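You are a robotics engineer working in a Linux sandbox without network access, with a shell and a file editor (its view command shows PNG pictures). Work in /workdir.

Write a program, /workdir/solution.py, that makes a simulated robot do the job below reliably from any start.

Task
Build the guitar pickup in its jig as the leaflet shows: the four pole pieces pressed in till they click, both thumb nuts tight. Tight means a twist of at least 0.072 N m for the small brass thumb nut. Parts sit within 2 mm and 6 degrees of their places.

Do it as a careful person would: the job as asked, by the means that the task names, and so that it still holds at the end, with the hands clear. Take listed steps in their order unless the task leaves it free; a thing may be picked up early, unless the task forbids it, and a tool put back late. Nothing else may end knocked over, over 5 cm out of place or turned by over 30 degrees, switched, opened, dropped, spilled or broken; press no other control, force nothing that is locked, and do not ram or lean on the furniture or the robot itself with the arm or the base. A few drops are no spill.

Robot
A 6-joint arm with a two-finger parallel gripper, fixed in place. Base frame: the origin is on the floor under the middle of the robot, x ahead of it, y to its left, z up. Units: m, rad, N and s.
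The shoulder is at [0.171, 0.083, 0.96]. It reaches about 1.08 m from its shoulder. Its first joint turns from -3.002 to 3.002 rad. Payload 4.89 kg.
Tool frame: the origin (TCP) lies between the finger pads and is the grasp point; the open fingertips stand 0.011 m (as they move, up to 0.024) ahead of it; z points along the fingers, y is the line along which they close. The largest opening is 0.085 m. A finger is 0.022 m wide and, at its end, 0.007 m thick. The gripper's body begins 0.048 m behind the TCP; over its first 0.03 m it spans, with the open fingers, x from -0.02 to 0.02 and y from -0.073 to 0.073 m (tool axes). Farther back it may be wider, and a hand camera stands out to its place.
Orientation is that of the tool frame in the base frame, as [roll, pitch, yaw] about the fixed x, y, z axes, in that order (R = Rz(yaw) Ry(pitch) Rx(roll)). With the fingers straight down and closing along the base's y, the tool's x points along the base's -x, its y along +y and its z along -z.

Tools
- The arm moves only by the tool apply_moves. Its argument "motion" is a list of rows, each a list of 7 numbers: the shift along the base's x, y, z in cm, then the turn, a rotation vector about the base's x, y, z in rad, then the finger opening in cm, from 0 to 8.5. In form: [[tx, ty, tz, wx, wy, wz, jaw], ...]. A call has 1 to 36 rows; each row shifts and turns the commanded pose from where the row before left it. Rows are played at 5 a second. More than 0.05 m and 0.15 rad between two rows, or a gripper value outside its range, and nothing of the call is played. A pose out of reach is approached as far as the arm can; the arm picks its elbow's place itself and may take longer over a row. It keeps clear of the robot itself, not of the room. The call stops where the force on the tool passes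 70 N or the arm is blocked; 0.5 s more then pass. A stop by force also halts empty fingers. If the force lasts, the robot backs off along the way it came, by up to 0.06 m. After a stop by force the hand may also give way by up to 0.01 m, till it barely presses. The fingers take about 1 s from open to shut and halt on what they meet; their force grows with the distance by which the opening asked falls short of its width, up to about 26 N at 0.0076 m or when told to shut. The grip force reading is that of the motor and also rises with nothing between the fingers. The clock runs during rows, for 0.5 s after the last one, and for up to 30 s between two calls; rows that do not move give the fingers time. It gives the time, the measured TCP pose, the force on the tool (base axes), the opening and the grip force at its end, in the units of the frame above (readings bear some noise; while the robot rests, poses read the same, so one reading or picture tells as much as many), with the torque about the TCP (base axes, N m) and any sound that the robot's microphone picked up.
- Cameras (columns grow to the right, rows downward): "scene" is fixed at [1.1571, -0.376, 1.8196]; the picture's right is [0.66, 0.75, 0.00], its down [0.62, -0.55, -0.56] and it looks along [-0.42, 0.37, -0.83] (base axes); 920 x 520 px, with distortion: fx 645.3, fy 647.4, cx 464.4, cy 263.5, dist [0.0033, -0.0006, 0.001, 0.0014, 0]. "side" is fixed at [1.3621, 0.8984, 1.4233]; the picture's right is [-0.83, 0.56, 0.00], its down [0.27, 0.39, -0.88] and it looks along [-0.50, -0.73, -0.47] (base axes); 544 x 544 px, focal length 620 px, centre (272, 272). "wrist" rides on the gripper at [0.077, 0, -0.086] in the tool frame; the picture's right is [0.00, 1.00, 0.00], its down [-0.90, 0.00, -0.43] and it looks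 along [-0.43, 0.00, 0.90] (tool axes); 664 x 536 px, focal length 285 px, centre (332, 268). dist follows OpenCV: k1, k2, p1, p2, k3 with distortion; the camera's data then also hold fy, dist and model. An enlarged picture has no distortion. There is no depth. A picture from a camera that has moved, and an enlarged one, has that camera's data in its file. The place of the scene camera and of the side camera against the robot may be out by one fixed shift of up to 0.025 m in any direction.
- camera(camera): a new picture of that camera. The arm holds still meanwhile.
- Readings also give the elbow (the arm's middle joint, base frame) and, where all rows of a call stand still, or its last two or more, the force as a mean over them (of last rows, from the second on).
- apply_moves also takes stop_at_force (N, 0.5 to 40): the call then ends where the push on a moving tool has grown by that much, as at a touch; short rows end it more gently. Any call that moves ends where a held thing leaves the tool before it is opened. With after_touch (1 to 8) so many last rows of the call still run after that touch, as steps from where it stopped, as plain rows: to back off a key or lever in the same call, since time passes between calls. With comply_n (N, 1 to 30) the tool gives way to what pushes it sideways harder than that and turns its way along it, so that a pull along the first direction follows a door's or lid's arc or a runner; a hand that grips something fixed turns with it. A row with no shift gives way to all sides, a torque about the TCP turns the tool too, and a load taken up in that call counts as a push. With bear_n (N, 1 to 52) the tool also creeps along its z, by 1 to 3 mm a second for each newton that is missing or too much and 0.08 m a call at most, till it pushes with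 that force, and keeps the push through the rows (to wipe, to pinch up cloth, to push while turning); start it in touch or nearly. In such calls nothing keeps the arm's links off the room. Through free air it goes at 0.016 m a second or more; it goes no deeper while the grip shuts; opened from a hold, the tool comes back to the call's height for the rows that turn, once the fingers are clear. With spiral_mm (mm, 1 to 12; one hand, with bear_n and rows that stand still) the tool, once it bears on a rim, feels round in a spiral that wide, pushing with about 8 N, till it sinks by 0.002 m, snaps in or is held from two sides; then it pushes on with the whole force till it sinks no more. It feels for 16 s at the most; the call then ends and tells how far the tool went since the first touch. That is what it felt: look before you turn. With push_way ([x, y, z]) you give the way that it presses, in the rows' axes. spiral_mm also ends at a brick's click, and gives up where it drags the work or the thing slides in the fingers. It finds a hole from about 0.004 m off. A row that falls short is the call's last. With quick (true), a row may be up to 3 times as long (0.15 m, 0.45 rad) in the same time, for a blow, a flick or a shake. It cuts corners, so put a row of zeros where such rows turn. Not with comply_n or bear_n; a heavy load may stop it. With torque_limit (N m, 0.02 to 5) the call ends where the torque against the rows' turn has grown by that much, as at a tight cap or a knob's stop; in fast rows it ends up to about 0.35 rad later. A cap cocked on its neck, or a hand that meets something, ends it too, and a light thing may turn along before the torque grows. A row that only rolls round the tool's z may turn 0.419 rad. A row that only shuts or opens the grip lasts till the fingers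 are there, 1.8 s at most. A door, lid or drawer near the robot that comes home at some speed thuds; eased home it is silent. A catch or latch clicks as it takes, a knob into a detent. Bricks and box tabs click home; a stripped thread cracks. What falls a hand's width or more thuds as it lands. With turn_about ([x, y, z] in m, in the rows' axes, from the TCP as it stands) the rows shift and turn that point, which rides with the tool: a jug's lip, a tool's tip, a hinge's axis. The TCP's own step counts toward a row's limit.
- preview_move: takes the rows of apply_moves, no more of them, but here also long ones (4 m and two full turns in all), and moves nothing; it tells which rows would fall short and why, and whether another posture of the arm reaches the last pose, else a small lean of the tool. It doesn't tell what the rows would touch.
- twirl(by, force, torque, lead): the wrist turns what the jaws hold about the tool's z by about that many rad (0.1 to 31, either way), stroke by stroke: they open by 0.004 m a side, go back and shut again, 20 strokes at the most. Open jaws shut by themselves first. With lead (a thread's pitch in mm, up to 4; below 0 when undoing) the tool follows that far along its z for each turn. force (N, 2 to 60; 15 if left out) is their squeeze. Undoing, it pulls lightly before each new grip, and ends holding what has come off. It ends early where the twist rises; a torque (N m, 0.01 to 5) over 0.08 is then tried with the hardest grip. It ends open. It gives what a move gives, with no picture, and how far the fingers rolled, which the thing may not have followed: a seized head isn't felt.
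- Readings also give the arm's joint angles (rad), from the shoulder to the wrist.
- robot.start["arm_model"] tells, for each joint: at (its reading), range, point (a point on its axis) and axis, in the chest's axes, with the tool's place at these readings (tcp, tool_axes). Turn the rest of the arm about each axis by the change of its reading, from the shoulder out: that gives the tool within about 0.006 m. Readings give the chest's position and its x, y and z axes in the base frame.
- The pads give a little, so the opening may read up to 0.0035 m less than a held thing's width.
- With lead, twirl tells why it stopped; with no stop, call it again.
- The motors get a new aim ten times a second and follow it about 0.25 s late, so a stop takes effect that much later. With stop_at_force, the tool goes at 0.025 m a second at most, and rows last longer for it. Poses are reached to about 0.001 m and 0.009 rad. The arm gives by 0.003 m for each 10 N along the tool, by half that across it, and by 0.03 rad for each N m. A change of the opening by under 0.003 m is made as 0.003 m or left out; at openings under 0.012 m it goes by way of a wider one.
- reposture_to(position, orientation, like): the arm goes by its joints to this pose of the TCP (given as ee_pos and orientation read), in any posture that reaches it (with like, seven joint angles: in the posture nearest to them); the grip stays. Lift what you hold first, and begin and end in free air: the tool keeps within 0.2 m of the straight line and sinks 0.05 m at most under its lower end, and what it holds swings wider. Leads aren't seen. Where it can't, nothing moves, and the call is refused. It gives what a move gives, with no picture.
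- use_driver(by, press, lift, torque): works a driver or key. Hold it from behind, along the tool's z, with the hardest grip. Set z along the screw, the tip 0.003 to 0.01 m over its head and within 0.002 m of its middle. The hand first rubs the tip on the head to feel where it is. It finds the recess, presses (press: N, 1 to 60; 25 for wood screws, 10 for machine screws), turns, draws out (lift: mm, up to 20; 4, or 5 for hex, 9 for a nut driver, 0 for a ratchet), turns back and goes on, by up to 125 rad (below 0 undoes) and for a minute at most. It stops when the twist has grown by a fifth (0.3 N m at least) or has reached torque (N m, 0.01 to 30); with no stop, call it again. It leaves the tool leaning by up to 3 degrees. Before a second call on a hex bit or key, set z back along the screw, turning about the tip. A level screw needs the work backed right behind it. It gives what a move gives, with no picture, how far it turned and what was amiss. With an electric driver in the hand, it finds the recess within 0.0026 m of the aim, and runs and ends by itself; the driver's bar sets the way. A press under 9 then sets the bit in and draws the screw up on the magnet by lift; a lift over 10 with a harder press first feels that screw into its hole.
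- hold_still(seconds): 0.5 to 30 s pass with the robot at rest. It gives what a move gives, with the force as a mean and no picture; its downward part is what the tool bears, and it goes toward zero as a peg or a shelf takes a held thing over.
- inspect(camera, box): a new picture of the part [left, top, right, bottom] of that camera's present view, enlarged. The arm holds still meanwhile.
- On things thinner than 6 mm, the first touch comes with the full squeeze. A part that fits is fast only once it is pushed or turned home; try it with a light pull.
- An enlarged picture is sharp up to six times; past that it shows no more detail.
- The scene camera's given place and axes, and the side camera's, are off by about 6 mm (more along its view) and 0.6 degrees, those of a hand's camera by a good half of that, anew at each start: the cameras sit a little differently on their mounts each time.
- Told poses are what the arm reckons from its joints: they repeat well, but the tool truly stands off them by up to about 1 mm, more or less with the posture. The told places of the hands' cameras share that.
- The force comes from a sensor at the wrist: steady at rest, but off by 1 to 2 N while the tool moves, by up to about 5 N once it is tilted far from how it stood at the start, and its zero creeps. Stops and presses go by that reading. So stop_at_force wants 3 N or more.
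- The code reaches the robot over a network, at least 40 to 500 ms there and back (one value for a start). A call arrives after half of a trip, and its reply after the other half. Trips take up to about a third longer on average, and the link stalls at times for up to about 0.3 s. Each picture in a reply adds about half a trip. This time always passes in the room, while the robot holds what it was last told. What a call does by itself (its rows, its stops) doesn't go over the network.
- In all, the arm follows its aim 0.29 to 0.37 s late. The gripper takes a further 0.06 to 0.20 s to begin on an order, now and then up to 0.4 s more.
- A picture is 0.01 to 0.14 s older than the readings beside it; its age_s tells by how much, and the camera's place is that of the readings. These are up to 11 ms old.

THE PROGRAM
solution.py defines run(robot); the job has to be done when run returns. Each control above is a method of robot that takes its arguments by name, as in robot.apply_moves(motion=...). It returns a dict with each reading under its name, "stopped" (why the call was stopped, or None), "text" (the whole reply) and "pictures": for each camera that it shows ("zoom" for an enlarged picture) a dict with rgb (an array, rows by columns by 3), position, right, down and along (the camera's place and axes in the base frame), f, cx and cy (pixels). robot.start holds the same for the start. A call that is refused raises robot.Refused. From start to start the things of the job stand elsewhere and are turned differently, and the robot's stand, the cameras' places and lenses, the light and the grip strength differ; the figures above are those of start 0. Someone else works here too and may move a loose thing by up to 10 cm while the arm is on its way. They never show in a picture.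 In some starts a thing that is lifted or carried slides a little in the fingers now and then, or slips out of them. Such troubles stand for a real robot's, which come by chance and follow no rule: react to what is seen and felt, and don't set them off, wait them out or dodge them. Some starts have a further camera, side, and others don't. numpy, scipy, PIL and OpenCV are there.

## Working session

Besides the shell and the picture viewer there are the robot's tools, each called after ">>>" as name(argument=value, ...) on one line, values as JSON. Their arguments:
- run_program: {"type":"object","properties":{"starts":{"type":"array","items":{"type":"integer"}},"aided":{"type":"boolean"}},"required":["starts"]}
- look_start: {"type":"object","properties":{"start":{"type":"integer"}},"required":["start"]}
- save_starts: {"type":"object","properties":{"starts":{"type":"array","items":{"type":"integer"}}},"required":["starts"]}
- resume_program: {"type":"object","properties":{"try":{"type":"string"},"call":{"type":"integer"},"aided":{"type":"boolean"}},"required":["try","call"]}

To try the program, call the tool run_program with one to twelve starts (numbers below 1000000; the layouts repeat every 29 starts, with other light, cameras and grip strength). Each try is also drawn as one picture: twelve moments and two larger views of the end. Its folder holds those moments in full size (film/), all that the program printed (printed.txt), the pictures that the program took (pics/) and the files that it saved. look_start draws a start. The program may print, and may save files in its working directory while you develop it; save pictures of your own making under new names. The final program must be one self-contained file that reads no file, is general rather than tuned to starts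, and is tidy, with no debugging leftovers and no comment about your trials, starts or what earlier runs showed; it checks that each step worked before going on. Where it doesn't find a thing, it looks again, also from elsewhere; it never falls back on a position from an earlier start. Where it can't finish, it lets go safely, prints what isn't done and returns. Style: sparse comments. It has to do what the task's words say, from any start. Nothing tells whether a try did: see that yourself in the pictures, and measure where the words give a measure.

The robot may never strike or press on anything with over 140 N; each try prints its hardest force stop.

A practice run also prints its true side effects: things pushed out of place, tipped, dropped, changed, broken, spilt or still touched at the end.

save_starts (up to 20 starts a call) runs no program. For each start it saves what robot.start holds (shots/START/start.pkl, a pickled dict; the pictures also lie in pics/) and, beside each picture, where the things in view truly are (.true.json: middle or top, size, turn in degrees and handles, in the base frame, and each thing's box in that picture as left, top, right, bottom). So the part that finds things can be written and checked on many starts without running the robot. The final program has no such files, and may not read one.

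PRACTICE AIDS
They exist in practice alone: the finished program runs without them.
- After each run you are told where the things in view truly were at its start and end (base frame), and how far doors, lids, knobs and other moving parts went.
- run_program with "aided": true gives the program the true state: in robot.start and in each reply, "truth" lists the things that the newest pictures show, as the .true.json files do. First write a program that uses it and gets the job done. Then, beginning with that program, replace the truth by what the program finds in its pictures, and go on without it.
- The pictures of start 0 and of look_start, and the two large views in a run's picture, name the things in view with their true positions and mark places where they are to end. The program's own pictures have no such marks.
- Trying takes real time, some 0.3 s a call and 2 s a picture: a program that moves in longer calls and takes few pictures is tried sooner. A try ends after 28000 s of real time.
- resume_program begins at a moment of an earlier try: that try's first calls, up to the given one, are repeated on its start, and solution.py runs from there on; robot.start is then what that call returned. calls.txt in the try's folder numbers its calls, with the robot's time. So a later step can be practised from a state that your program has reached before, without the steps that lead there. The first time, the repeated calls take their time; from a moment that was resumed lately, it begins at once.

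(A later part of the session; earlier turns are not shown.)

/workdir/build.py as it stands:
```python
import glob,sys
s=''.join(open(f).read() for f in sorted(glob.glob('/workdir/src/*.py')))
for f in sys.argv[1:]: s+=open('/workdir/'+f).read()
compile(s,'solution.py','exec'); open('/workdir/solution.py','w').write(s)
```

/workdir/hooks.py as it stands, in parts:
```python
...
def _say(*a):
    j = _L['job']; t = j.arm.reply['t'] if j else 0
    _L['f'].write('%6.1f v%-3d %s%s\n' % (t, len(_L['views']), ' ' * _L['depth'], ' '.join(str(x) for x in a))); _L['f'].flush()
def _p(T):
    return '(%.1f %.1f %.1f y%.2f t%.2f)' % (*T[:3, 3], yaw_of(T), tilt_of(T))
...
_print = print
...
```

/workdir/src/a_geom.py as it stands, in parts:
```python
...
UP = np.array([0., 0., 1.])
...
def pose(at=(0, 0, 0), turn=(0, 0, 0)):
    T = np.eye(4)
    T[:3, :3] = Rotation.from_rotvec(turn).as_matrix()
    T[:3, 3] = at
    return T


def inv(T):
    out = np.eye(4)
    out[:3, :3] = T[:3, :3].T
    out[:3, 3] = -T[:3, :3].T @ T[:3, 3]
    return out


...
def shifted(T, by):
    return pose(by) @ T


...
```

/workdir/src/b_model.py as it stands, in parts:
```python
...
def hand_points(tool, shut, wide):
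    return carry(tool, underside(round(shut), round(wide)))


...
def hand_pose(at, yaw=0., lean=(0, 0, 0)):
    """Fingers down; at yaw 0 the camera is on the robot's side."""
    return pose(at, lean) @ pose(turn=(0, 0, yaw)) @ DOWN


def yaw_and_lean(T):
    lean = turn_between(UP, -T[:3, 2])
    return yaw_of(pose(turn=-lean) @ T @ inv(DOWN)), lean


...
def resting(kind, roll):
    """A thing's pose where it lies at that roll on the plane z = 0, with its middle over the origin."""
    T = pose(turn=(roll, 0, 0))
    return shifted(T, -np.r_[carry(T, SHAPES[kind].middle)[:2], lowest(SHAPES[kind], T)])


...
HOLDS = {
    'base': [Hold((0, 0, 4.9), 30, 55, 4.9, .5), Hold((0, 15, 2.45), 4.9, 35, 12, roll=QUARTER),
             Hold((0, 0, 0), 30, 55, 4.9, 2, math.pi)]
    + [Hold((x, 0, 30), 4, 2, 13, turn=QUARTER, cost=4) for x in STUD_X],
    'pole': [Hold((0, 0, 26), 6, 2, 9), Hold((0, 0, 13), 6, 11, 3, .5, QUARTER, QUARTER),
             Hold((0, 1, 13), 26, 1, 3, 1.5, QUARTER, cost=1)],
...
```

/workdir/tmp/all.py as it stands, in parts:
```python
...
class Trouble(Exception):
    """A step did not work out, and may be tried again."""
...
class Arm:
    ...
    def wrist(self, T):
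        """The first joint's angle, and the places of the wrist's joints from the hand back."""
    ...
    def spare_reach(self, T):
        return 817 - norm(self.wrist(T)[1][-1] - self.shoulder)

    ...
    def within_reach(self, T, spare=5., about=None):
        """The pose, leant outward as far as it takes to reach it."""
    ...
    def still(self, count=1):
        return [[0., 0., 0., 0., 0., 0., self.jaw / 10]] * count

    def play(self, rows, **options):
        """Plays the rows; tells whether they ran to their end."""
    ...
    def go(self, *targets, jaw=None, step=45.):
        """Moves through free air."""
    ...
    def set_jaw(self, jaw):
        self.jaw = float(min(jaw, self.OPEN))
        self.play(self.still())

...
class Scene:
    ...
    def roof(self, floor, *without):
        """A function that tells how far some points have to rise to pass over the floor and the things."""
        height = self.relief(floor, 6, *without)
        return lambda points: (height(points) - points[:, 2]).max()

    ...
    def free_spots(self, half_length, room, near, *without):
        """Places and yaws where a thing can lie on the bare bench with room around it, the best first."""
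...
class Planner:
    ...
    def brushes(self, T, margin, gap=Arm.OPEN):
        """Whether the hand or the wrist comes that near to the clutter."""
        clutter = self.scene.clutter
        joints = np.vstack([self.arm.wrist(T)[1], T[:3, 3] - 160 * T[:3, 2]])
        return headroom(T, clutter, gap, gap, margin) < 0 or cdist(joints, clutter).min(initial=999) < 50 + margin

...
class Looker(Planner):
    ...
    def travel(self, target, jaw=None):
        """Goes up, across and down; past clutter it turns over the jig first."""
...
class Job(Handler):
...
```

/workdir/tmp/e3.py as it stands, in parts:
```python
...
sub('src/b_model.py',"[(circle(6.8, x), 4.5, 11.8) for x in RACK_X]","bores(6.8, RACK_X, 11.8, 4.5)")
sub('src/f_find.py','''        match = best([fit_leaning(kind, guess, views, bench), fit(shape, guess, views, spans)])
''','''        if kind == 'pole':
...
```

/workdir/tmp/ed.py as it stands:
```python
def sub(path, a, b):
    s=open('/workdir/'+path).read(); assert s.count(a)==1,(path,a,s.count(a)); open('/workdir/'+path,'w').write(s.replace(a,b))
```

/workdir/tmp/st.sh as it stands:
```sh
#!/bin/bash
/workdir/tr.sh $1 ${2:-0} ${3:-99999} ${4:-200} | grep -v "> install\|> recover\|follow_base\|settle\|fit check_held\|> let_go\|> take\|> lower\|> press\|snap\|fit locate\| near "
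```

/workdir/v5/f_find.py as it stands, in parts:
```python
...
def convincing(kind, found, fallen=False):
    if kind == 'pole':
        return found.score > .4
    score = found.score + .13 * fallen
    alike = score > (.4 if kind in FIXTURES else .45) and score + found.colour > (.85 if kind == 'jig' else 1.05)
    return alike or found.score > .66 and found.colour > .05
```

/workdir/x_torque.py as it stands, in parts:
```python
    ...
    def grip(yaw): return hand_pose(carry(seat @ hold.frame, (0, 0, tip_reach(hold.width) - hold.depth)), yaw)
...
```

```bash
cd /workdir && python - <<'EOF'
import sys; sys.path.insert(0,'tmp')
from ed import sub
p='src/f_find.py'
sub(p,"""    score = found.score + .13 * fallen
""","""    # A fallen part may be half hidden, but edges in the wood may pass for a cover on its side.
    score = found.score + fallen * (-.06 if kind == 'cover' else .13)
""")
EOF
for s in 350 352 353 360; do echo == $s; tmp/st.sh 032_start$s 125 290 200 | grep -i "base" | grep -v "fit confirm" | head -14; done; echo == 357;  tmp/st.sh 032_start357 645 860 200 | grep -v "fit confirm"| head -50
```

```text
== 350
 130.9 v23 #### DROP base True (626.7 149.5 898.8 y-0.76 t0.00)
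 136.8 v23 > search_again base [3]
 145.4 v27 seek base 15s (656.0 177.2 860.1 y3.08 t0.00) s0.78 c0.93 | (656.0 177.2 860.1 y3.08 t0.00) s0.78 c0.93 | (652.0 169.0 886.3 y3.07 t1.87) s0.36 c0.90
 166.9 v29 seek base 12s (656.1 177.1 860.1 y3.08 t0.00) s0.84 c0.92 | (656.1 177.1 860.1 y3.08 t0.00) s0.84 c0.92 | (626.1 178.9 860.2 y-0.06 t0.00) s0.53 c0.78
 166.9 v29 locate 1 base(656.1 177.1 860.1 y3.08 t0.00) TRUE [-0.1 -0.1 -0.1] t0:0
 188.7 v33 locate 1 base(656.1 177.3 860.1 y3.08 t0.00) TRUE [-0.1 -0.3 -0.1] t0:0
 188.7 v33 > pick base(656.1 177.3 860.1 y3.08 t0.00) Grip(c4.3 [706. 174.25 901. ] yaw1.51 lean0.00 shut4.0 wide11.0 spare11.8 bench0)
 195.6 v34 fit pick base (655.9 177.4 860.1 y3.08 t0.00) d [-0.18 0.13 -0.01 0.02 -0.21 -0.12] s [0.86]
 223.8 v36 > confirm base(760.1 64.8 867.5 y1.57 t0.00) (760.1 64.9 868.3 y1.57 t0.00) 0
== 352
 138.7 v21 locate 1 base(723.5 195.7 866.0 y0.06 t0.45) TRUE [-0.8 -0.3 0.5] t26:25
 138.7 v21 > pick base(723.5 195.7 866.0 y0.06 t0.45) Grip(c4.3 [674.59 175.05 902.75] yaw1.63 lean0.45 shut4.0 wide11.0 spare11.8 bench0)
 147.1 v22 fit pick base (723.2 196.7 866.0 y0.06 t0.45) d [-0.23 0.99 0.04 0.13 -0.38 -0.56] s [0.84]
 168.2 v24 #### DROP base True (813.6 89.7 876.4 y-1.55 t0.49)
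 175.9 v24 > search_again base [3]
 187.3 v28 seek base 16s (819.0 82.9 872.2 y1.49 t0.01) s0.84 c0.93 | (819.0 82.9 872.2 y1.49 t0.01) s0.84 c0.93 | (810.8 83.6 895.1 y1.47 t2.19) s0.48 c0.85
 212.7 v30 seek base 9s (818.8 83.1 872.3 y1.49 t0.00) s0.82 c0.92 | (818.8 83.1 872.3 y1.49 t0.00) s0.82 c0.92 | (816.5 53.1 872.4 y1.49 t0.03) s0.55 c0.84
 212.7 v30 locate 1 base(818.8 83.1 872.3 y1.49 t0.00) TRUE [ 0.2 -0.1 -0.3] t0:0
 231.0 v34 locate 1 base(818.8 83.0 872.3 y1.49 t0.00) TRUE [ 0.2 0. -0.3] t0:0
 231.0 v34 > pick base(818.8 83.0 872.3 y1.49 t0.00) Grip(c0.3 [818.79 82.99 895.28] yaw1.49 lean0.00 shut30.0 wide37.0 spare3.7 bench0)
 239.3 v35 fit pick base (818.7 83.1 872.3 y1.49 t0.00) d [-0.13 0.13 -0. -0.06 -0. -0.13] s [0.91]
 262.2 v37 > confirm base(810.1 65.8 869.3 y1.57 t0.00) (810.1 65.4 868.3 y1.57 t0.00) 0
== 353
 126.5 v19 #### DROP base True (748.3 34.3 903.4 y-1.81 t0.40)
 133.7 v19 > search_again base [3]
 144.1 v23 seek base 16s (759.7 26.7 860.2 y0.68 t0.00) s0.76 c0.93 | (759.7 26.7 860.2 y0.68 t0.00) s0.76 c0.93 | (754.1 31.9 878.0 y0.66 t2.87) s0.62 c0.81
 167.8 v25 seek base 11s (759.9 26.9 860.2 y0.68 t0.00) s0.80 c0.89 | (759.9 26.9 860.2 y0.68 t0.00) s0.80 c0.89 | (748.2 17.5 860.2 y0.68 t0.00) s0.56 c0.85
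 167.8 v25 locate 1 base(759.9 26.9 860.2 y0.68 t0.00) TRUE [ 0.1 0.1 -0.2] t0:0
 190.2 v29 locate 1 base(759.6 26.7 860.2 y0.68 t0.00) TRUE [ 0.4 0.2 -0.2] t0:0
 190.2 v29 > pick base(759.6 26.7 860.2 y0.68 t0.00) Grip(c1.1 [752.1 20.72 883.97] yaw0.68 lean0.00 shut30.0 wide35.6 spare3.5 bench1)
 200.2 v30 fit pick base (759.7 26.8 860.2 y0.68 t0.00) d [ 0.12 0.07 -0.07 -0.21 0.26 0.2 ] s [0.84]
 235.1 v32 > confirm base(860.1 -85.1 867.8 y1.57 t0.00) (860.1 -85.1 868.3 y1.57 t0.00) 0
== 360
 130.1 v24 #### DROP base False (860.4 -84.2 875.6 y1.57 t0.00)
 136.1 v24 > search_again base [3]
 144.8 v28 seek base 16s (860.6 -84.8 867.4 y1.58 t0.00) s0.86 c0.94 | (854.7 -84.8 887.7 y1.53 t2.71) s0.49 c0.90 | (859.7 -108.5 873.3 y1.56 t2.90) s0.52 c0.77
 168.8 v30 seek base 9s (860.3 -84.8 867.9 y1.58 t0.00) s0.81 c0.94 | (860.3 -84.8 868.0 y1.58 t0.00) s0.81 c0.94 | (860.6 -115.2 869.3 y1.58 t0.05) s0.51 c0.88
 168.8 v30 locate 1 base(860.3 -84.8 867.9 y1.58 t0.00) TRUE [-0.3 -0.2 0.1] t0:0
== 357
 645.5 v142 fit pick ring (781.2 -216.5 870.0 y1.58 t0.00) d [-0.01 0.33 -0.04 0.03 0.02 0.01] s [0.74]
 648.0 v142 feel 0 short 0.07 at [ 781. -216.4 891.1] F [-0.2 0.7 0.4] ()
 651.5 v143 check_held [-0.1 -0.09 21.72] [-0. -0.01 -0. ] gap 45.9 TRUE [-0.5 0.6 -0. ] t0:0
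 654.7 v143 !! [] stopped in row 5: the held thing left the tool gap 13.2 [ 831.7 -147.8 930.4]
 654.7 v143 #### Trying again: the part slipped out of the fingers
 656.5 v143 > search_again ring [3]
 665.8 v147 seek ring 13s (810.1 -186.2 866.5 y1.77 t0.25) s0.82 c0.87 | (810.1 -186.2 866.5 y1.77 t0.25) s0.81 c0.87 | (819.2 -176.7 882.1 y1.73 t1.35) s0.39 c0.70
 687.5 v149 seek ring 6s (810.2 -186.3 866.3 y1.78 t0.26) s0.80 c0.60 | (810.2 -186.3 866.2 y1.78 t0.25) s0.77 c0.60 | (814.6 -207.7 866.7 y1.77 t0.26) s0.57 c0.34
 687.5 v149 locate 1 ring(810.2 -186.3 866.3 y1.78 t0.26) TRUE [0.2 0.1 0.3] t15:14
 703.8 v153 locate 1 ring(810.0 -186.1 866.4 y1.77 t0.25) TRUE [ 0.4 -0. 0.2] t15:14
 703.8 v153 > pick ring(810.0 -186.1 866.4 y1.77 t0.25) Grip(c2.8 [ 808.08 -161.77 886.47] yaw1.77 lean0.14 shut46.3 wide53.3 spare2.1 bench1)
 712.5 v153 feel 0 short 0.60 at [ 810.4 -160.9 902.7] F [0.3 0.9 0.2] ()
 713.5 v154 fit pick ring (810.3 -186.1 866.4 y1.77 t0.25) d [ 0.3 0.03 0.02 0.02 -0.02 -0.01] s [0.84]
 716.3 v154 feel 0 short 0.79 at [ 809.5 -162.4 885.8] F [0.2 1.1 0.5] ()
 717.9 v154 !! [] stopped in row 1: the held thing left the tool gap 11.6 [ 804.5 -163.6 892.8]
 717.9 v154 #### Trying again: the part slipped out of the fingers
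 732.2 v158 seek ring 9s (836.2 -171.3 868.9 y1.64 t0.39) s0.81 c0.79 | (836.5 -174.7 868.7 y1.64 t0.38) s0.55 c0.73 | (849.3 -129.6 914.3 y1.56 t1.53) s0.42 c0.62
 732.2 v158 locate 1 ring(836.2 -171.3 868.9 y1.64 t0.39) TRUE [-0.2 0.3 -0.2] t158:22
 732.2 v158 > pick ring(836.2 -171.3 868.9 y1.64 t0.39) Grip(c4.1 [ 829.71 -171.67 890.17] yaw1.64 lean0.29 shut46.3 wide49.7 spare0.9 bench1)
 749.6 v158 feel 0 short 0.26 at [ 826. -172.1 903.6] F [-0.4 -0.3 -0.4] ()
 750.6 v159 fit pick ring (835.9 -171.2 868.9 y1.64 t0.39) d [-0.28 0.07 -0.04 -0.05 -0.02 0.07] s [0.82]
 752.7 v159 feel 1 short 9.91 at [ 827.3 -171.9 898.6] F [-0.6 0.2 0.1] ()
 752.7 v159 #### Trying again: a finger met something beside the part
 769.3 v163 > search_again nut
 778.8 v167 seek nut 77s (1042.9 138.6 867.3 y0.08 t1.57) s0.54 c0.00 | (911.1 234.6 860.2 y0.40 t0.00) s0.20 c0.63 | (911.1 234.6 860.2 y0.40 t0.00) s0.20 c0.63
 815.4 v169 seek nut 1s (1055.1 141.4 867.4 y-2.60 t1.57) s0.20 c0.08 | (1045.2 143.1 860.2 y-2.08 t0.00) s0.16 c0.06 | (1032.5 104.1 867.3 y-2.78 t1.57) s0.13 c0.08
 815.4 v169 locate 0 nut(1042.9 138.6 867.3 y0.08 t1.57) TRUE [-194.5 -210.7 -0.3] t0:90
 822.2 v171 seek nut 2s (943.9 251.3 867.4 y-1.66 t1.57) s0.15 c0.54 | (937.7 254.4 860.2 y1.47 t0.00) s0.10 c0.54 | (940.4 213.3 867.4 y-1.69 t1.57) s0.16 c0.39
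 822.2 v171 locate 0 nut(911.1 234.6 860.2 y0.40 t0.00) TRUE [ -62.1 -313.6 -0.1] t0:0
 827.3 v173 seek nut 2s (910.8 251.7 867.0 y1.51 t1.81) s0.17 c0.19 | (911.6 236.2 867.4 y0.38 t1.57) s0.16 c0.18 | (913.8 230.2 874.0 y-1.24 t3.14) s0.15 c0.16
 827.3 v173 locate 0 nut(892.9 234.2 898.4 y-1.38 t0.20) TRUE [ -42.5 -312.9 -38.2] t0:11
 827.3 v173 > search_again nut [3]
 839.8 v177 seek nut 26s (852.8 -121.8 860.2 y1.82 t0.00) s0.56 c0.82 | (852.8 -121.8 860.2 y1.82 t0.00) s0.56 c0.82 | (844.4 -80.2 873.2 y2.15 t0.44) s0.47 c0.88
```

```bash
cd /workdir && cat x_topple.py | head -50
```

```text
def _run(robot):
    job = Job(robot); arm, scene = job.arm, job.scene
    job.survey(); spots = []
    rng = np.random.default_rng(int(robot.start['pictures']['wrist']['rgb'].sum()))
    J = job.jig.pose[:3, 3]
    def drop(part, at, h, turn=(0, 0, 0), yaw=None):
        T = hand_pose(at, yaw_and_lean(arm.aim)[0] if yaw is None else yaw) @ pose(turn=turn)
        T = shifted(T, np.r_[at[:2] - carry(T @ job.held, part.shape.middle)[:2], 0])
        T = shifted(T, UP * (scene.bench + h - (T[2, 3] - job.overhang(T))))
        if h > 10: job.travel(T)
        else: job.travel(shifted(T, 20 * UP)); arm.feel(T)
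        arm.set_jaw(arm.gap + 12); arm.play(arm.still(4)); job.part = None; scene.things.remove(part)
        arm.go(arm.within_reach(arm.aim @ pose((0, 0, -30))))
        scene.bumps = np.vstack([scene.bumps, carry(pose(at), circle(30) @ np.eye(2, 3))])
    small = True
    if small:
        job.persist('base', 0)
        todo = [('pole', s) for s in (.95, .78, .55, .3)]
    else:
        todo = [('base', 1.3), ('cover', 1.1), ('coil', 1.2), ('nut', 0), ('pole', .5)]
    for kind, q in todo:
        try:
            part = job.next_part(kind); src = part.middle; job.take(part)
            if kind == 'pole': drop(part, src + (J + (0, rng.uniform(-20, 20), 0) - src) * q, 26, (rng.uniform(-.2, .2), rng.uniform(.15, .3), 0), rng.uniform(-1.5, 1.5))
            elif kind == 'nut': drop(part, J + (-20 + 70 * q, -110 + 100 * q, 0), 14, (0, .6 + .3 * q, 0), 1.5)
            else:
                for spot in [x for o in ((-100, -200, 0), (0, -150, 0), (60, 0, 0), (0, 120, 0)) for x in scene.free_spots(part.shape.hi[0] - 10, 20, J + o, part)]:
                    yaw = wrap(yaw_of(spot), math.pi)
                    ok = [sg for sg in (1, -1) for T in [hand_pose(spot[:3, 3], yaw) @ pose(turn=(sg * q, 0, 0))] if abs(yaw) < .1 and arm.spare_reach(shifted(T, 80 * UP)) > 30 and (T[:3, 3] - 242 * T[:3, 2])[1] < J[1] + 100]
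                    if ok: break
                drop(part, spot[:3, 3], 1.5, (ok[0] * q, 0, 0), yaw)
        except Exception as e:
            print(kind, e); job.part = None
    job.travel(arm.within_reach(hand_pose(J + (-55, 0, 150))), 85)
    middle = J - (55, 0, 0); print('ring', len(_L['views']))
    for yaw, height in ((0, 150), (-1.5, 130), (1.5, 130)):
        arm.go(arm.within_reach(hand_pose(middle + (20, 0, height), yaw)))
        arm.look(middle - 10 * np.array([math.cos(yaw), math.sin(yaw), 0]), 330)
    job.tiles()
    r = robot.inspect(camera='scene', box=[0, 0, 920, 520])
    for c in r['truth']:
        if any(w in c['name'] for w in ('pole piece', 'nut', 'studded', 'cream', 'copper')) and c['tilt'] > 25:
            print(c['name'][-10:], len(_L['views']), c['centre'], c['yaw'], c['tilt'], c['size'])
            job.close_views(np.array(c['centre']) * 1000, 70 if 'pole' in c['name'] or 'nut' in c['name'] else 180, .3)
```

```bash
cd /workdir && cat > x_topple.py <<'EOF'


# ==== topple parts on purpose to exercise the righting
_X = dict(done=set())
ROLLS = dict(base=1.32, coil=1.2, cover=1.1, fibre=1.35, ring=1.35)
_pick0 = Job.pick
def _pick1(self, part, grip):
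    _pick0(self, part, grip)
    arm, scene = self.arm, self.scene
    if part.kind not in KINDS or part.kind in _X['done'] or grip.hold is not HOLDS[part.kind][0]: return
    rise_over = scene.roof(scene.bench, part); J = self.jig.pose[:3, 3]; rng = _X['rng']
    near = J + (rng.uniform(-130, 30), rng.uniform(-220, 150), 0)
    for spot, turn, sg in itertools.product(itertools.islice(scene.free_spots(part.shape.hi[0] - 10, 26, near, part), 1500), (0, math.pi), (1, -1)):
        T = spot @ pose(turn=(0, 0, turn)) @ resting(part.kind, sg * ROLLS[part.kind]) @ inv(self.held)
        T = shifted(T, UP * max(2, 2 + scene.bench - hand_points(T, arm.gap, arm.gap + 14)[:, 2].min()))
        yaw, lean = yaw_and_lean(T); az, joints = arm.wrist(T)
        if (abs(yaw) < .5 and joints[:, 2].min() > scene.bench + 70 and arm.spare_reach(shifted(T, 60 * UP)) > 20 and not self.brushes(T, 50)
                and rise_over(hand_points(T, arm.gap, arm.gap + 14)) < 0):
            break
    else:
        _print('no place to topple', part.kind); return
    _X['done'].add(part.kind)
    self.travel(shifted(T, 30 * UP)); arm.go(T, step=6)
    _say('#### DROP', part.kind, _p(arm.tool @ self.held)); _print(round(arm.reply['t']), 'TOPPLE', part.kind)
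    arm.set_jaw(arm.gap + 14); arm.play(arm.still(3)); held = arm.tool @ self.held
    arm.go(arm.aim @ pose((0, 0, -30)), step=6); arm.go(shifted(arm.aim, 50 * UP), step=15)
    arm.go(arm.within_reach(hand_pose(arm.aim[:3, 3], yaw))); arm.set_jaw(0)
    self.held = inv(arm.tool) @ held
    raise Trouble('dropped')
Job.pick = _pick1
KINDS = ('base', 'coil')
_run1 = run
def run(robot):
    _X.update(done=set(), rng=np.random.default_rng(int(robot.start['pictures']['wrist']['rgb'].sum())))
    _run1(robot)
STEPS = STEPS[:6]
EOF
python build.py hooks.py x_topple.py
```

```text
(no output)
```

>>> run_program(starts=[377,378,380,381,391,392], aided=true)

```text
start 377: the program ran to its end; ended at 821 s after 460 calls; force stops 0; side effects: none; picture: runs/033_start377/film.png
truly, at the start (base frame, m): studded base plate middle [0.814, 0.177, 0.875], turned 89.0 degrees; copper coil middle [0.723, 0.175, 0.865], turned -7.0 degrees; red fibre plate middle [0.851, -0.103, 0.868], turned 58.0 degrees; cream pickup cover middle [0.906, 0.199, 0.871], turned 46.0 degrees; wooden mounting ring middle [0.721, -0.118, 0.871], turned -90.0 degrees; steel pole piece middle [0.75, 0.119, 0.877], turned -90.0 degrees; steel pole piece middle [0.75, 0.083, 0.877], turned -90.0 degrees; steel pole piece middle [0.75, 0.047, 0.877], turned -90.0 degrees; steel pole piece middle [0.75, 0.011, 0.877], turned -90.0 degrees; small brass thumb nut middle [0.835, -0.213, 0.867], turned -14.0 degrees; small brass thumb nut middle [0.801, -0.248, 0.867], turned 121.0 degrees
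truly, at the end (base frame, m): studded base plate middle [0.86, 0.064, 0.883], turned 90.0 degrees; copper coil middle [0.86, 0.064, 0.878], turned 90.0 degrees; red fibre plate middle [0.851, -0.103, 0.868], turned 58.0 degrees; cream pickup cover middle [0.906, 0.199, 0.871], turned 46.0 degrees; wooden mounting ring middle [0.721, -0.118, 0.871], turned -90.0 degrees; steel pole piece middle [0.86, 0.072, 0.882], turned -15.0 degrees; steel pole piece middle [0.86, 0.057, 0.882], turned -15.0 degrees; steel pole piece middle [0.86, 0.042, 0.882], turned -15.0 degrees; steel pole piece middle [0.86, 0.087, 0.882], turned -15.0 degrees; small brass thumb nut middle [0.835, -0.213, 0.867], turned -14.0 degrees; small brass thumb nut middle [0.801, -0.248, 0.867], turned 121.0 degrees; cross-head screwdriver middle [1.05, -0.027, 0.872], turned 10.0 degrees; outer bass tuning key middle [0.964, -0.234, 0.896], turned to 0.0 degrees (shut 0.0, open 360.0); outer bass string post middle [0.991, -0.226, 0.923], turned to 0.0 degrees (shut 0.0, open 360.0); outer treble string post middle [1.016, -0.219, 0.923], turned to -0.0 degrees (shut 0.0, open 360.0); outer treble tuning key middle [1.043, -0.211, 0.896], turned to -0.0 degrees (shut 0.0, open 360.0)
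truly, parts that move: outer bass tuning key turns from 0 (shut) to 360 (open) degrees: 0 at the start, 0 to 0 on the way, 0 at the end; outer bass string post turns from 0 (shut) to 360 (open) degrees: 0 at the start, 0 to 0 on the way, 0 at the end; inner bass tuning key turns from 0 (shut) to 360 (open) degrees: 0 at the start, 0 to 0 on the way, 0 at the end; outer treble string post turns from 0 (shut) to 360 (open) degrees: -0 at the start, -0 to -0 on the way, -0 at the end; inner bass string post turns from 0 (shut) to 360 (open) degrees: 0 at the start, 0 to 0 on the way, 0 at the end; outer treble tuning key turns from 0 (shut) to 360 (open) degrees: -0 at the start, -0 to -0 on the way, -0 at the end
110 TOPPLE base
120 Trying again: dropped
197 Trying again: the fingers missed the base plate
273 Trying again: the fingers missed the base plate
700 TOPPLE coil
710 Trying again: dropped
817 The pickup is built.
cpu 209 views 143 calls 318

start 378: the program ran to its end; ended at 442 s after 302 calls; force stops 0; side effects: none; picture: runs/033_start378/film.png
truly, at the start (base frame, m): studded base plate middle [0.731, 0.053, 0.885], turned 77.0 degrees; copper coil middle [0.801, -0.074, 0.865], turned -54.0 degrees; red fibre plate middle [0.906, -0.008, 0.866], turned -27.0 degrees; cream pickup cover middle [0.835, 0.08, 0.871], turned -93.0 degrees; wooden mounting ring middle [0.753, -0.236, 0.87], turned -88.0 degrees; steel pole piece middle [0.75, -0.031, 0.877], turned -90.0 degrees; steel pole piece middle [0.75, -0.067, 0.877], turned -90.0 degrees; steel pole piece middle [0.75, -0.103, 0.877], turned -90.0 degrees; steel pole piece middle [0.75, -0.139, 0.877], turned -90.0 degrees; small brass thumb nut middle [0.912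, -0.198, 0.867], turned -169.0 degrees; small brass thumb nut middle [0.703, -0.347, 0.867], turned 110.0 degrees
truly, at the end (base frame, m): studded base plate middle [0.86, -0.084, 0.883], turned 90.0 degrees; copper coil middle [0.861, -0.084, 0.878], turned 90.0 degrees; red fibre plate middle [0.906, -0.008, 0.866], turned -27.0 degrees; cream pickup cover middle [0.835, 0.08, 0.871], turned -93.0 degrees; wooden mounting ring middle [0.753, -0.236, 0.87], turned -88.0 degrees; steel pole piece middle [0.86, -0.077, 0.882], turned -15.0 degrees; steel pole piece middle [0.86, -0.092, 0.882], turned -15.0 degrees; steel pole piece middle [0.86, -0.107, 0.882], turned -15.0 degrees; steel pole piece middle [0.86, -0.062, 0.882], turned -15.0 degrees; small brass thumb nut middle [0.912, -0.198, 0.867], turned -169.0 degrees; small brass thumb nut middle [0.703, -0.347, 0.867], turned 110.0 degrees; cross-head screwdriver middle [1.05, -0.177, 0.872], turned 10.0 degrees; outer bass tuning key middle [0.964, -0.384, 0.896], turned to -0.0 degrees (shut 0.0, open 360.0); inner bass tuning key middle [0.977, -0.432, 0.896], turned to -0.0 degrees (shut 0.0, open 360.0); outer treble tuning key middle [1.043, -0.361, 0.896], turned to 0.0 degrees (shut 0.0, open 360.0); tin face plate middle [1.03, 0.09, 0.86], turned -88.0 degrees
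truly, parts that move: outer bass tuning key turns from 0 (shut) to 360 (open) degrees: -0 at the start, -0 to -0 on the way, -0 at the end; outer bass string post turns from 0 (shut) to 360 (open) degrees: -0 at the start, -0 to -0 on the way, -0 at the end; outer treble string post turns from 0 (shut) to 360 (open) degrees: 0 at the start, 0 to 0 on the way, 0 at the end; inner bass tuning key turns from 0 (shut) to 360 (open) degrees: -0 at the start, -0 to -0 on the way, -0 at the end; inner bass string post turns from 0 (shut) to 360 (open) degrees: -0 at the start, -0 to -0 on the way, -0 at the end; outer treble tuning key turns from 0 (shut) to 360 (open) degrees: 0 at the start, 0 to 0 on the way, 0 at the end
no place to topple base
323 TOPPLE coil
334 Trying again: dropped
438 The pickup is built.
cpu 59 views 97 calls 206

start 380: the program ran to its end; ended at 705 s after 393 calls; force stops 0; side effects: none; picture: runs/033_start380/film.png
truly, at the start (base frame, m): studded base plate middle [0.744, 0.195, 0.884], turned 98.0 degrees; copper coil middle [0.823, 0.215, 0.865], turned 93.0 degrees; red fibre plate middle [0.827, 0.108, 0.871], turned 125.0 degrees; cream pickup cover middle [0.899, 0.222, 0.871], turned 106.0 degrees; wooden mounting ring middle [0.72, -0.114, 0.871], turned -94.0 degrees; steel pole piece middle [0.75, 0.119, 0.877], turned -90.0 degrees; steel pole piece middle [0.75, 0.083, 0.877], turned -90.0 degrees; steel pole piece middle [0.75, 0.047, 0.877], turned -90.0 degrees; steel pole piece middle [0.75, 0.011, 0.877], turned -90.0 degrees; small brass thumb nut middle [0.78, -0.181, 0.867], turned -99.0 degrees; small brass thumb nut middle [0.796, 0.009, 0.867], turned -158.0 degrees
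truly, at the end (base frame, m): studded base plate middle [0.86, 0.065, 0.883], turned 90.0 degrees; copper coil middle [0.86, 0.064, 0.878], turned 90.0 degrees; red fibre plate middle [0.887, -0.045, 0.861], turned 180.0 degrees; cream pickup cover middle [0.899, 0.222, 0.871], turned 106.0 degrees; wooden mounting ring middle [0.72, -0.114, 0.871], turned -94.0 degrees; steel pole piece middle [0.86, 0.072, 0.882], turned -15.0 degrees; steel pole piece middle [0.86, 0.057, 0.882], turned -15.0 degrees; steel pole piece middle [0.86, 0.042, 0.882], turned -15.0 degrees; steel pole piece middle [0.86, 0.087, 0.882], turned -15.0 degrees; small brass thumb nut middle [0.779, -0.177, 0.867], turned -99.0 degrees; small brass thumb nut middle [0.773, -0.043, 0.867], turned -152.0 degrees; cross-head screwdriver middle [1.05, -0.027, 0.872], turned 10.0 degrees; outer bass tuning key middle [0.964, -0.234, 0.896], turned to 0.0 degrees (shut 0.0, open 360.0); inner bass tuning key middle [0.977, -0.282, 0.896], turned to 0.0 degrees (shut 0.0, open 360.0); outer treble tuning key middle [1.043, -0.211, 0.896], turned to -0.0 degrees (shut 0.0, open 360.0); tin face plate middle [1.03, 0.24, 0.86], turned -88.0 degrees
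truly, parts that move: outer bass tuning key turns from 0 (shut) to 360 (open) degrees: 0 at the start, 0 to 0 on the way, 0 at the end; inner bass tuning key turns from 0 (shut) to 360 (open) degrees: 0 at the start, 0 to 0 on the way, 0 at the end; outer bass string post turns from 0 (shut) to 360 (open) degrees: 0 at the start, 0 to 0 on the way, 0 at the end; inner bass string post turns from 0 (shut) to 360 (open) degrees: 0 at the start, 0 to 0 on the way, 0 at the end; outer treble string post turns from 0 (shut) to 360 (open) degrees: -0 at the start, -0 to -0 on the way, -0 at the end; outer treble tuning key turns from 0 (shut) to 360 (open) degrees: -0 at the start, -0 to -0 on the way, -0 at the end
156 TOPPLE base
168 Trying again: dropped
568 TOPPLE coil
580 Trying again: dropped
701 The pickup is built.
cpu 106 views 117 calls 277

start 381: the program ran to its end; ended at 449 s after 306 calls; force stops 0; side effects: none; picture: runs/033_start381/film.png
truly, at the start (base frame, m): studded base plate middle [0.723, 0.189, 0.88], turned -176.0 degrees; copper coil middle [0.763, 0.258, 0.865], turned 94.0 degrees; red fibre plate middle [0.793, 0.035, 0.873], turned -141.0 degrees; cream pickup cover middle [0.843, 0.229, 0.871], turned -79.0 degrees; wooden mounting ring middle [0.705, -0.158, 0.869], turned -80.0 degrees; steel pole piece middle [0.7, 0.119, 0.877], turned -90.0 degrees; steel pole piece middle [0.7, 0.083, 0.877], turned -90.0 degrees; steel pole piece middle [0.7, 0.047, 0.877], turned -90.0 degrees; steel pole piece middle [0.7, 0.011, 0.877], turned -90.0 degrees; small brass thumb nut middle [0.825, -0.186, 0.867], turned 94.0 degrees; small brass thumb nut middle [0.648, 0.01, 0.867], turned 28.0 degrees
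truly, at the end (base frame, m): studded base plate middle [0.81, 0.065, 0.883], turned 90.0 degrees; copper coil middle [0.811, 0.065, 0.878], turned -90.0 degrees; red fibre plate middle [0.748, 0.03, 0.861], turned -90.0 degrees; cream pickup cover middle [0.843, 0.229, 0.871], turned -79.0 degrees; wooden mounting ring middle [0.705, -0.158, 0.869], turned -80.0 degrees; steel pole piece middle [0.81, 0.073, 0.882], turned -15.0 degrees; steel pole piece middle [0.81, 0.058, 0.882], turned -15.0 degrees; steel pole piece middle [0.81, 0.043, 0.882], turned -15.0 degrees; steel pole piece middle [0.81, 0.088, 0.882], turned -15.0 degrees; small brass thumb nut middle [0.825, -0.186, 0.867], turned 94.0 degrees; small brass thumb nut middle [0.648, 0.01, 0.867], turned 28.0 degrees; cross-head screwdriver middle [1.0, -0.027, 0.872], turned 10.0 degrees; outer bass tuning key middle [0.914, -0.234, 0.896], turned to -0.0 degrees (shut 0.0, open 360.0); outer bass string post middle [0.941, -0.226, 0.923], turned to -0.0 degrees (shut 0.0, open 360.0); outer treble string post middle [0.966, -0.219, 0.923], turned to 0.0 degrees (shut 0.0, open 360.0); inner bass tuning key middle [0.927, -0.282, 0.896], turned to -0.0 degrees (shut 0.0, open 360.0)
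truly, parts that move: outer bass string post turns from 0 (shut) to 360 (open) degrees: -0 at the start, -0 to -0 on the way, -0 at the end; outer bass tuning key turns from 0 (shut) to 360 (open) degrees: -0 at the start, -0 to -0 on the way, -0 at the end; inner bass string post turns from 0 (shut) to 360 (open) degrees: -0 at the start, -0 to -0 on the way, -0 at the end; inner bass tuning key turns from 0 (shut) to 360 (open) degrees: -0 at the start, -0 to -0 on the way, -0 at the end; outer treble string post turns from 0 (shut) to 360 (open) degrees: 0 at the start, 0 to 0 on the way, 0 at the end
363 TOPPLE coil
374 Trying again: dropped
445 The pickup is built.
cpu 55 views 97 calls 210

start 391: the program ran to its end; ended at 915 s after 510 calls; force stops 0; side effects: none; picture: runs/033_start391/film.png
truly, at the start (base frame, m): studded base plate middle [0.719, 0.131, 0.885], turned -90.0 degrees; copper coil middle [0.694, -0.076, 0.865], turned -125.0 degrees; red fibre plate middle [0.912, 0.01, 0.868], turned -28.0 degrees; cream pickup cover middle [0.86, 0.132, 0.871], turned 5.0 degrees; wooden mounting ring middle [0.73, -0.216, 0.872], turned -93.0 degrees; steel pole piece middle [0.75, 0.019, 0.877], turned -90.0 degrees; steel pole piece middle [0.75, -0.017, 0.877], turned -90.0 degrees; steel pole piece middle [0.75, -0.053, 0.877], turned -90.0 degrees; steel pole piece middle [0.75, -0.089, 0.877], turned -90.0 degrees; small brass thumb nut middle [0.787, 0.082, 0.867], turned -137.0 degrees; small brass thumb nut middle [0.793, -0.031, 0.867], turned -18.0 degrees; pickup leaflet middle [0.822, 0.425, 0.993], turned -88.0 degrees
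truly, at the end (base frame, m): studded base plate middle [0.861, -0.035, 0.883], turned -90.0 degrees; copper coil middle [0.86, -0.034, 0.878], turned 90.0 degrees; red fibre plate middle [0.929, -0.074, 0.861], turned -90.0 degrees; cream pickup cover middle [0.86, 0.132, 0.871], turned 5.0 degrees; wooden mounting ring middle [0.73, -0.216, 0.872], turned -93.0 degrees; steel pole piece middle [0.861, -0.027, 0.882], turned -15.0 degrees; steel pole piece middle [0.861, -0.042, 0.882], turned -15.0 degrees; steel pole piece middle [0.861, -0.057, 0.882], turned -16.0 degrees; steel pole piece middle [0.861, -0.012, 0.882], turned 139.0 degrees; small brass thumb nut middle [0.787, 0.082, 0.867], turned -137.0 degrees; small brass thumb nut middle [0.793, -0.031, 0.867], turned -18.0 degrees; cross-head screwdriver middle [1.05, -0.127, 0.872], turned 10.0 degrees; outer bass tuning key middle [0.963, -0.334, 0.896], turned to 0.0 degrees (shut 0.0, open 360.0); outer bass string post middle [0.991, -0.326, 0.923], turned to 0.0 degrees (shut 0.0, open 360.0); outer treble string post middle [1.016, -0.319, 0.923], turned to -0.0 degrees (shut 0.0, open 360.0); inner bass tuning key middle [0.977, -0.382, 0.896], turned to 0.0 degrees (shut 0.0, open 360.0)
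truly, parts that move: outer bass string post turns from 0 (shut) to 360 (open) degrees: 0 at the start, 0 to 0 on the way, 0 at the end; outer bass tuning key turns from 0 (shut) to 360 (open) degrees: 0 at the start, 0 to 0 on the way, 0 at the end; outer treble string post turns from 0 (shut) to 360 (open) degrees: -0 at the start, -0 to -0 on the way, -0 at the end; inner bass tuning key turns from 0 (shut) to 360 (open) degrees: 0 at the start, 0 to 0 on the way, 0 at the end; inner bass string post turns from 0 (shut) to 360 (open) degrees: 0 at the start, 0 to 0 on the way, 0 at the end; outer treble tuning key turns from 0 (shut) to 360 (open) degrees: -0 at the start, -0 to -0 on the way, -0 at the end
no place to topple base
389 Trying again: the part slipped out of the fingers
457 Trying again: the part slipped out of the fingers
523 Trying again: the fingers missed the pole piece
775 TOPPLE coil
788 Trying again: dropped
910 The pickup is built.
cpu 72 views 169 calls 342

start 392: the program ran to its end; ended at 506 s after 319 calls; force stops 0; side effects: none; picture: runs/033_start392/film.png
truly, at the start (base frame, m): studded base plate middle [0.702, 0.029, 0.88], turned 95.0 degrees; copper coil middle [0.829, 0.059, 0.865], turned 99.0 degrees; red fibre plate middle [0.813, -0.051, 0.868], turned -120.0 degrees; cream pickup cover middle [0.917, -0.015, 0.871], turned 124.0 degrees; wooden mounting ring middle [0.735, -0.25, 0.872], turned -90.0 degrees; steel pole piece middle [0.75, -0.031, 0.877], turned -90.0 degrees; steel pole piece middle [0.75, -0.067, 0.877], turned -90.0 degrees; steel pole piece middle [0.75, -0.103, 0.877], turned -90.0 degrees; steel pole piece middle [0.75, -0.139, 0.877], turned -90.0 degrees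; small brass thumb nut middle [0.793, -0.131, 0.867], turned -95.0 degrees; small brass thumb nut middle [0.789, -0.179, 0.867], turned 92.0 degrees
truly, at the end (base frame, m): studded base plate middle [0.86, -0.086, 0.883], turned 90.0 degrees; copper coil middle [0.861, -0.085, 0.878], turned 90.0 degrees; red fibre plate middle [0.926, -0.129, 0.861], turned -90.0 degrees; cream pickup cover middle [0.917, -0.015, 0.871], turned 124.0 degrees; wooden mounting ring middle [0.735, -0.25, 0.872], turned -90.0 degrees; steel pole piece middle [0.86, -0.078, 0.882], turned -15.0 degrees; steel pole piece middle [0.86, -0.093, 0.882], turned -15.0 degrees; steel pole piece middle [0.86, -0.108, 0.882], turned -15.0 degrees; steel pole piece middle [0.861, -0.063, 0.882], turned -15.0 degrees; small brass thumb nut middle [0.793, -0.131, 0.867], turned -95.0 degrees; small brass thumb nut middle [0.789, -0.179, 0.867], turned 92.0 degrees; cross-head screwdriver middle [1.05, -0.177, 0.872], turned 10.0 degrees; inner bass tuning key middle [0.977, -0.432, 0.896], turned to 0.0 degrees (shut 0.0, open 360.0); outer treble tuning key middle [1.043, -0.361, 0.896], turned to -0.0 degrees (shut 0.0, open 360.0); tin face plate middle [1.03, 0.09, 0.86], turned -88.0 degrees
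truly, parts that move: outer bass tuning key turns from 0 (shut) to 360 (open) degrees: 0 at the start, 0 to 0 on the way, 0 at the end; outer bass string post turns from 0 (shut) to 360 (open) degrees: 0 at the start, 0 to 0 on the way, 0 at the end; outer treble string post turns from 0 (shut) to 360 (open) degrees: -0 at the start, -0 to -0 on the way, -0 at the end; inner bass tuning key turns from 0 (shut) to 360 (open) degrees: 0 at the start, 0 to 0 on the way, 0 at the end; outer treble tuning key turns from 0 (shut) to 360 (open) degrees: -0 at the start, -0 to -0 on the way, -0 at the end
387 TOPPLE coil
398 Trying again: dropped
502 The pickup is built.
cpu 57 views 101 calls 219
```

```bash
cd /workdir && ls && wc -l src/*.py && cat build.py && ls runs 2>/dev/null | tail -20
```

```text
__pycache__
build.py
cal0.py
cal1.py
cal2.py
cal3.py
dev.py
exp.py
hooks.py
lib.py
meas.py
meas2.py
meas3.py
pics
runs
shots
show.py
solution.py
src
start0
tab.py
tmp
tr.sh
v1
v2
v3
v4
v5
x_poles.py
x_slip.py
x_small.py
x_topple.py
x_torque.py
   193 src/a_geom.py
   187 src/b_model.py
   181 src/c_view.py
   142 src/d_arm.py
    52 src/e_calib.py
   217 src/f_find.py
   207 src/g_scene.py
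   149 src/h_grasp.py
   251 src/i_look.py
   140 src/j_hand.py
   226 src/k_job.py
  1945 total
import glob,sys
s=''.join(open(f).read() for f in sorted(glob.glob('/workdir/src/*.py')))
for f in sys.argv[1:]: s+=open('/workdir/'+f).read()
compile(s,'solution.py','exec'); open('/workdir/solution.py','w').write(s)
029_start335
029_start340
030_start322
030_start335
031_start322
031_start335
032_start348
032_start350
032_start352
032_start353
032_start355
032_start356
032_start357
032_start360
033_start377
033_start378
033_start380
033_start381
033_start391
033_start392
```

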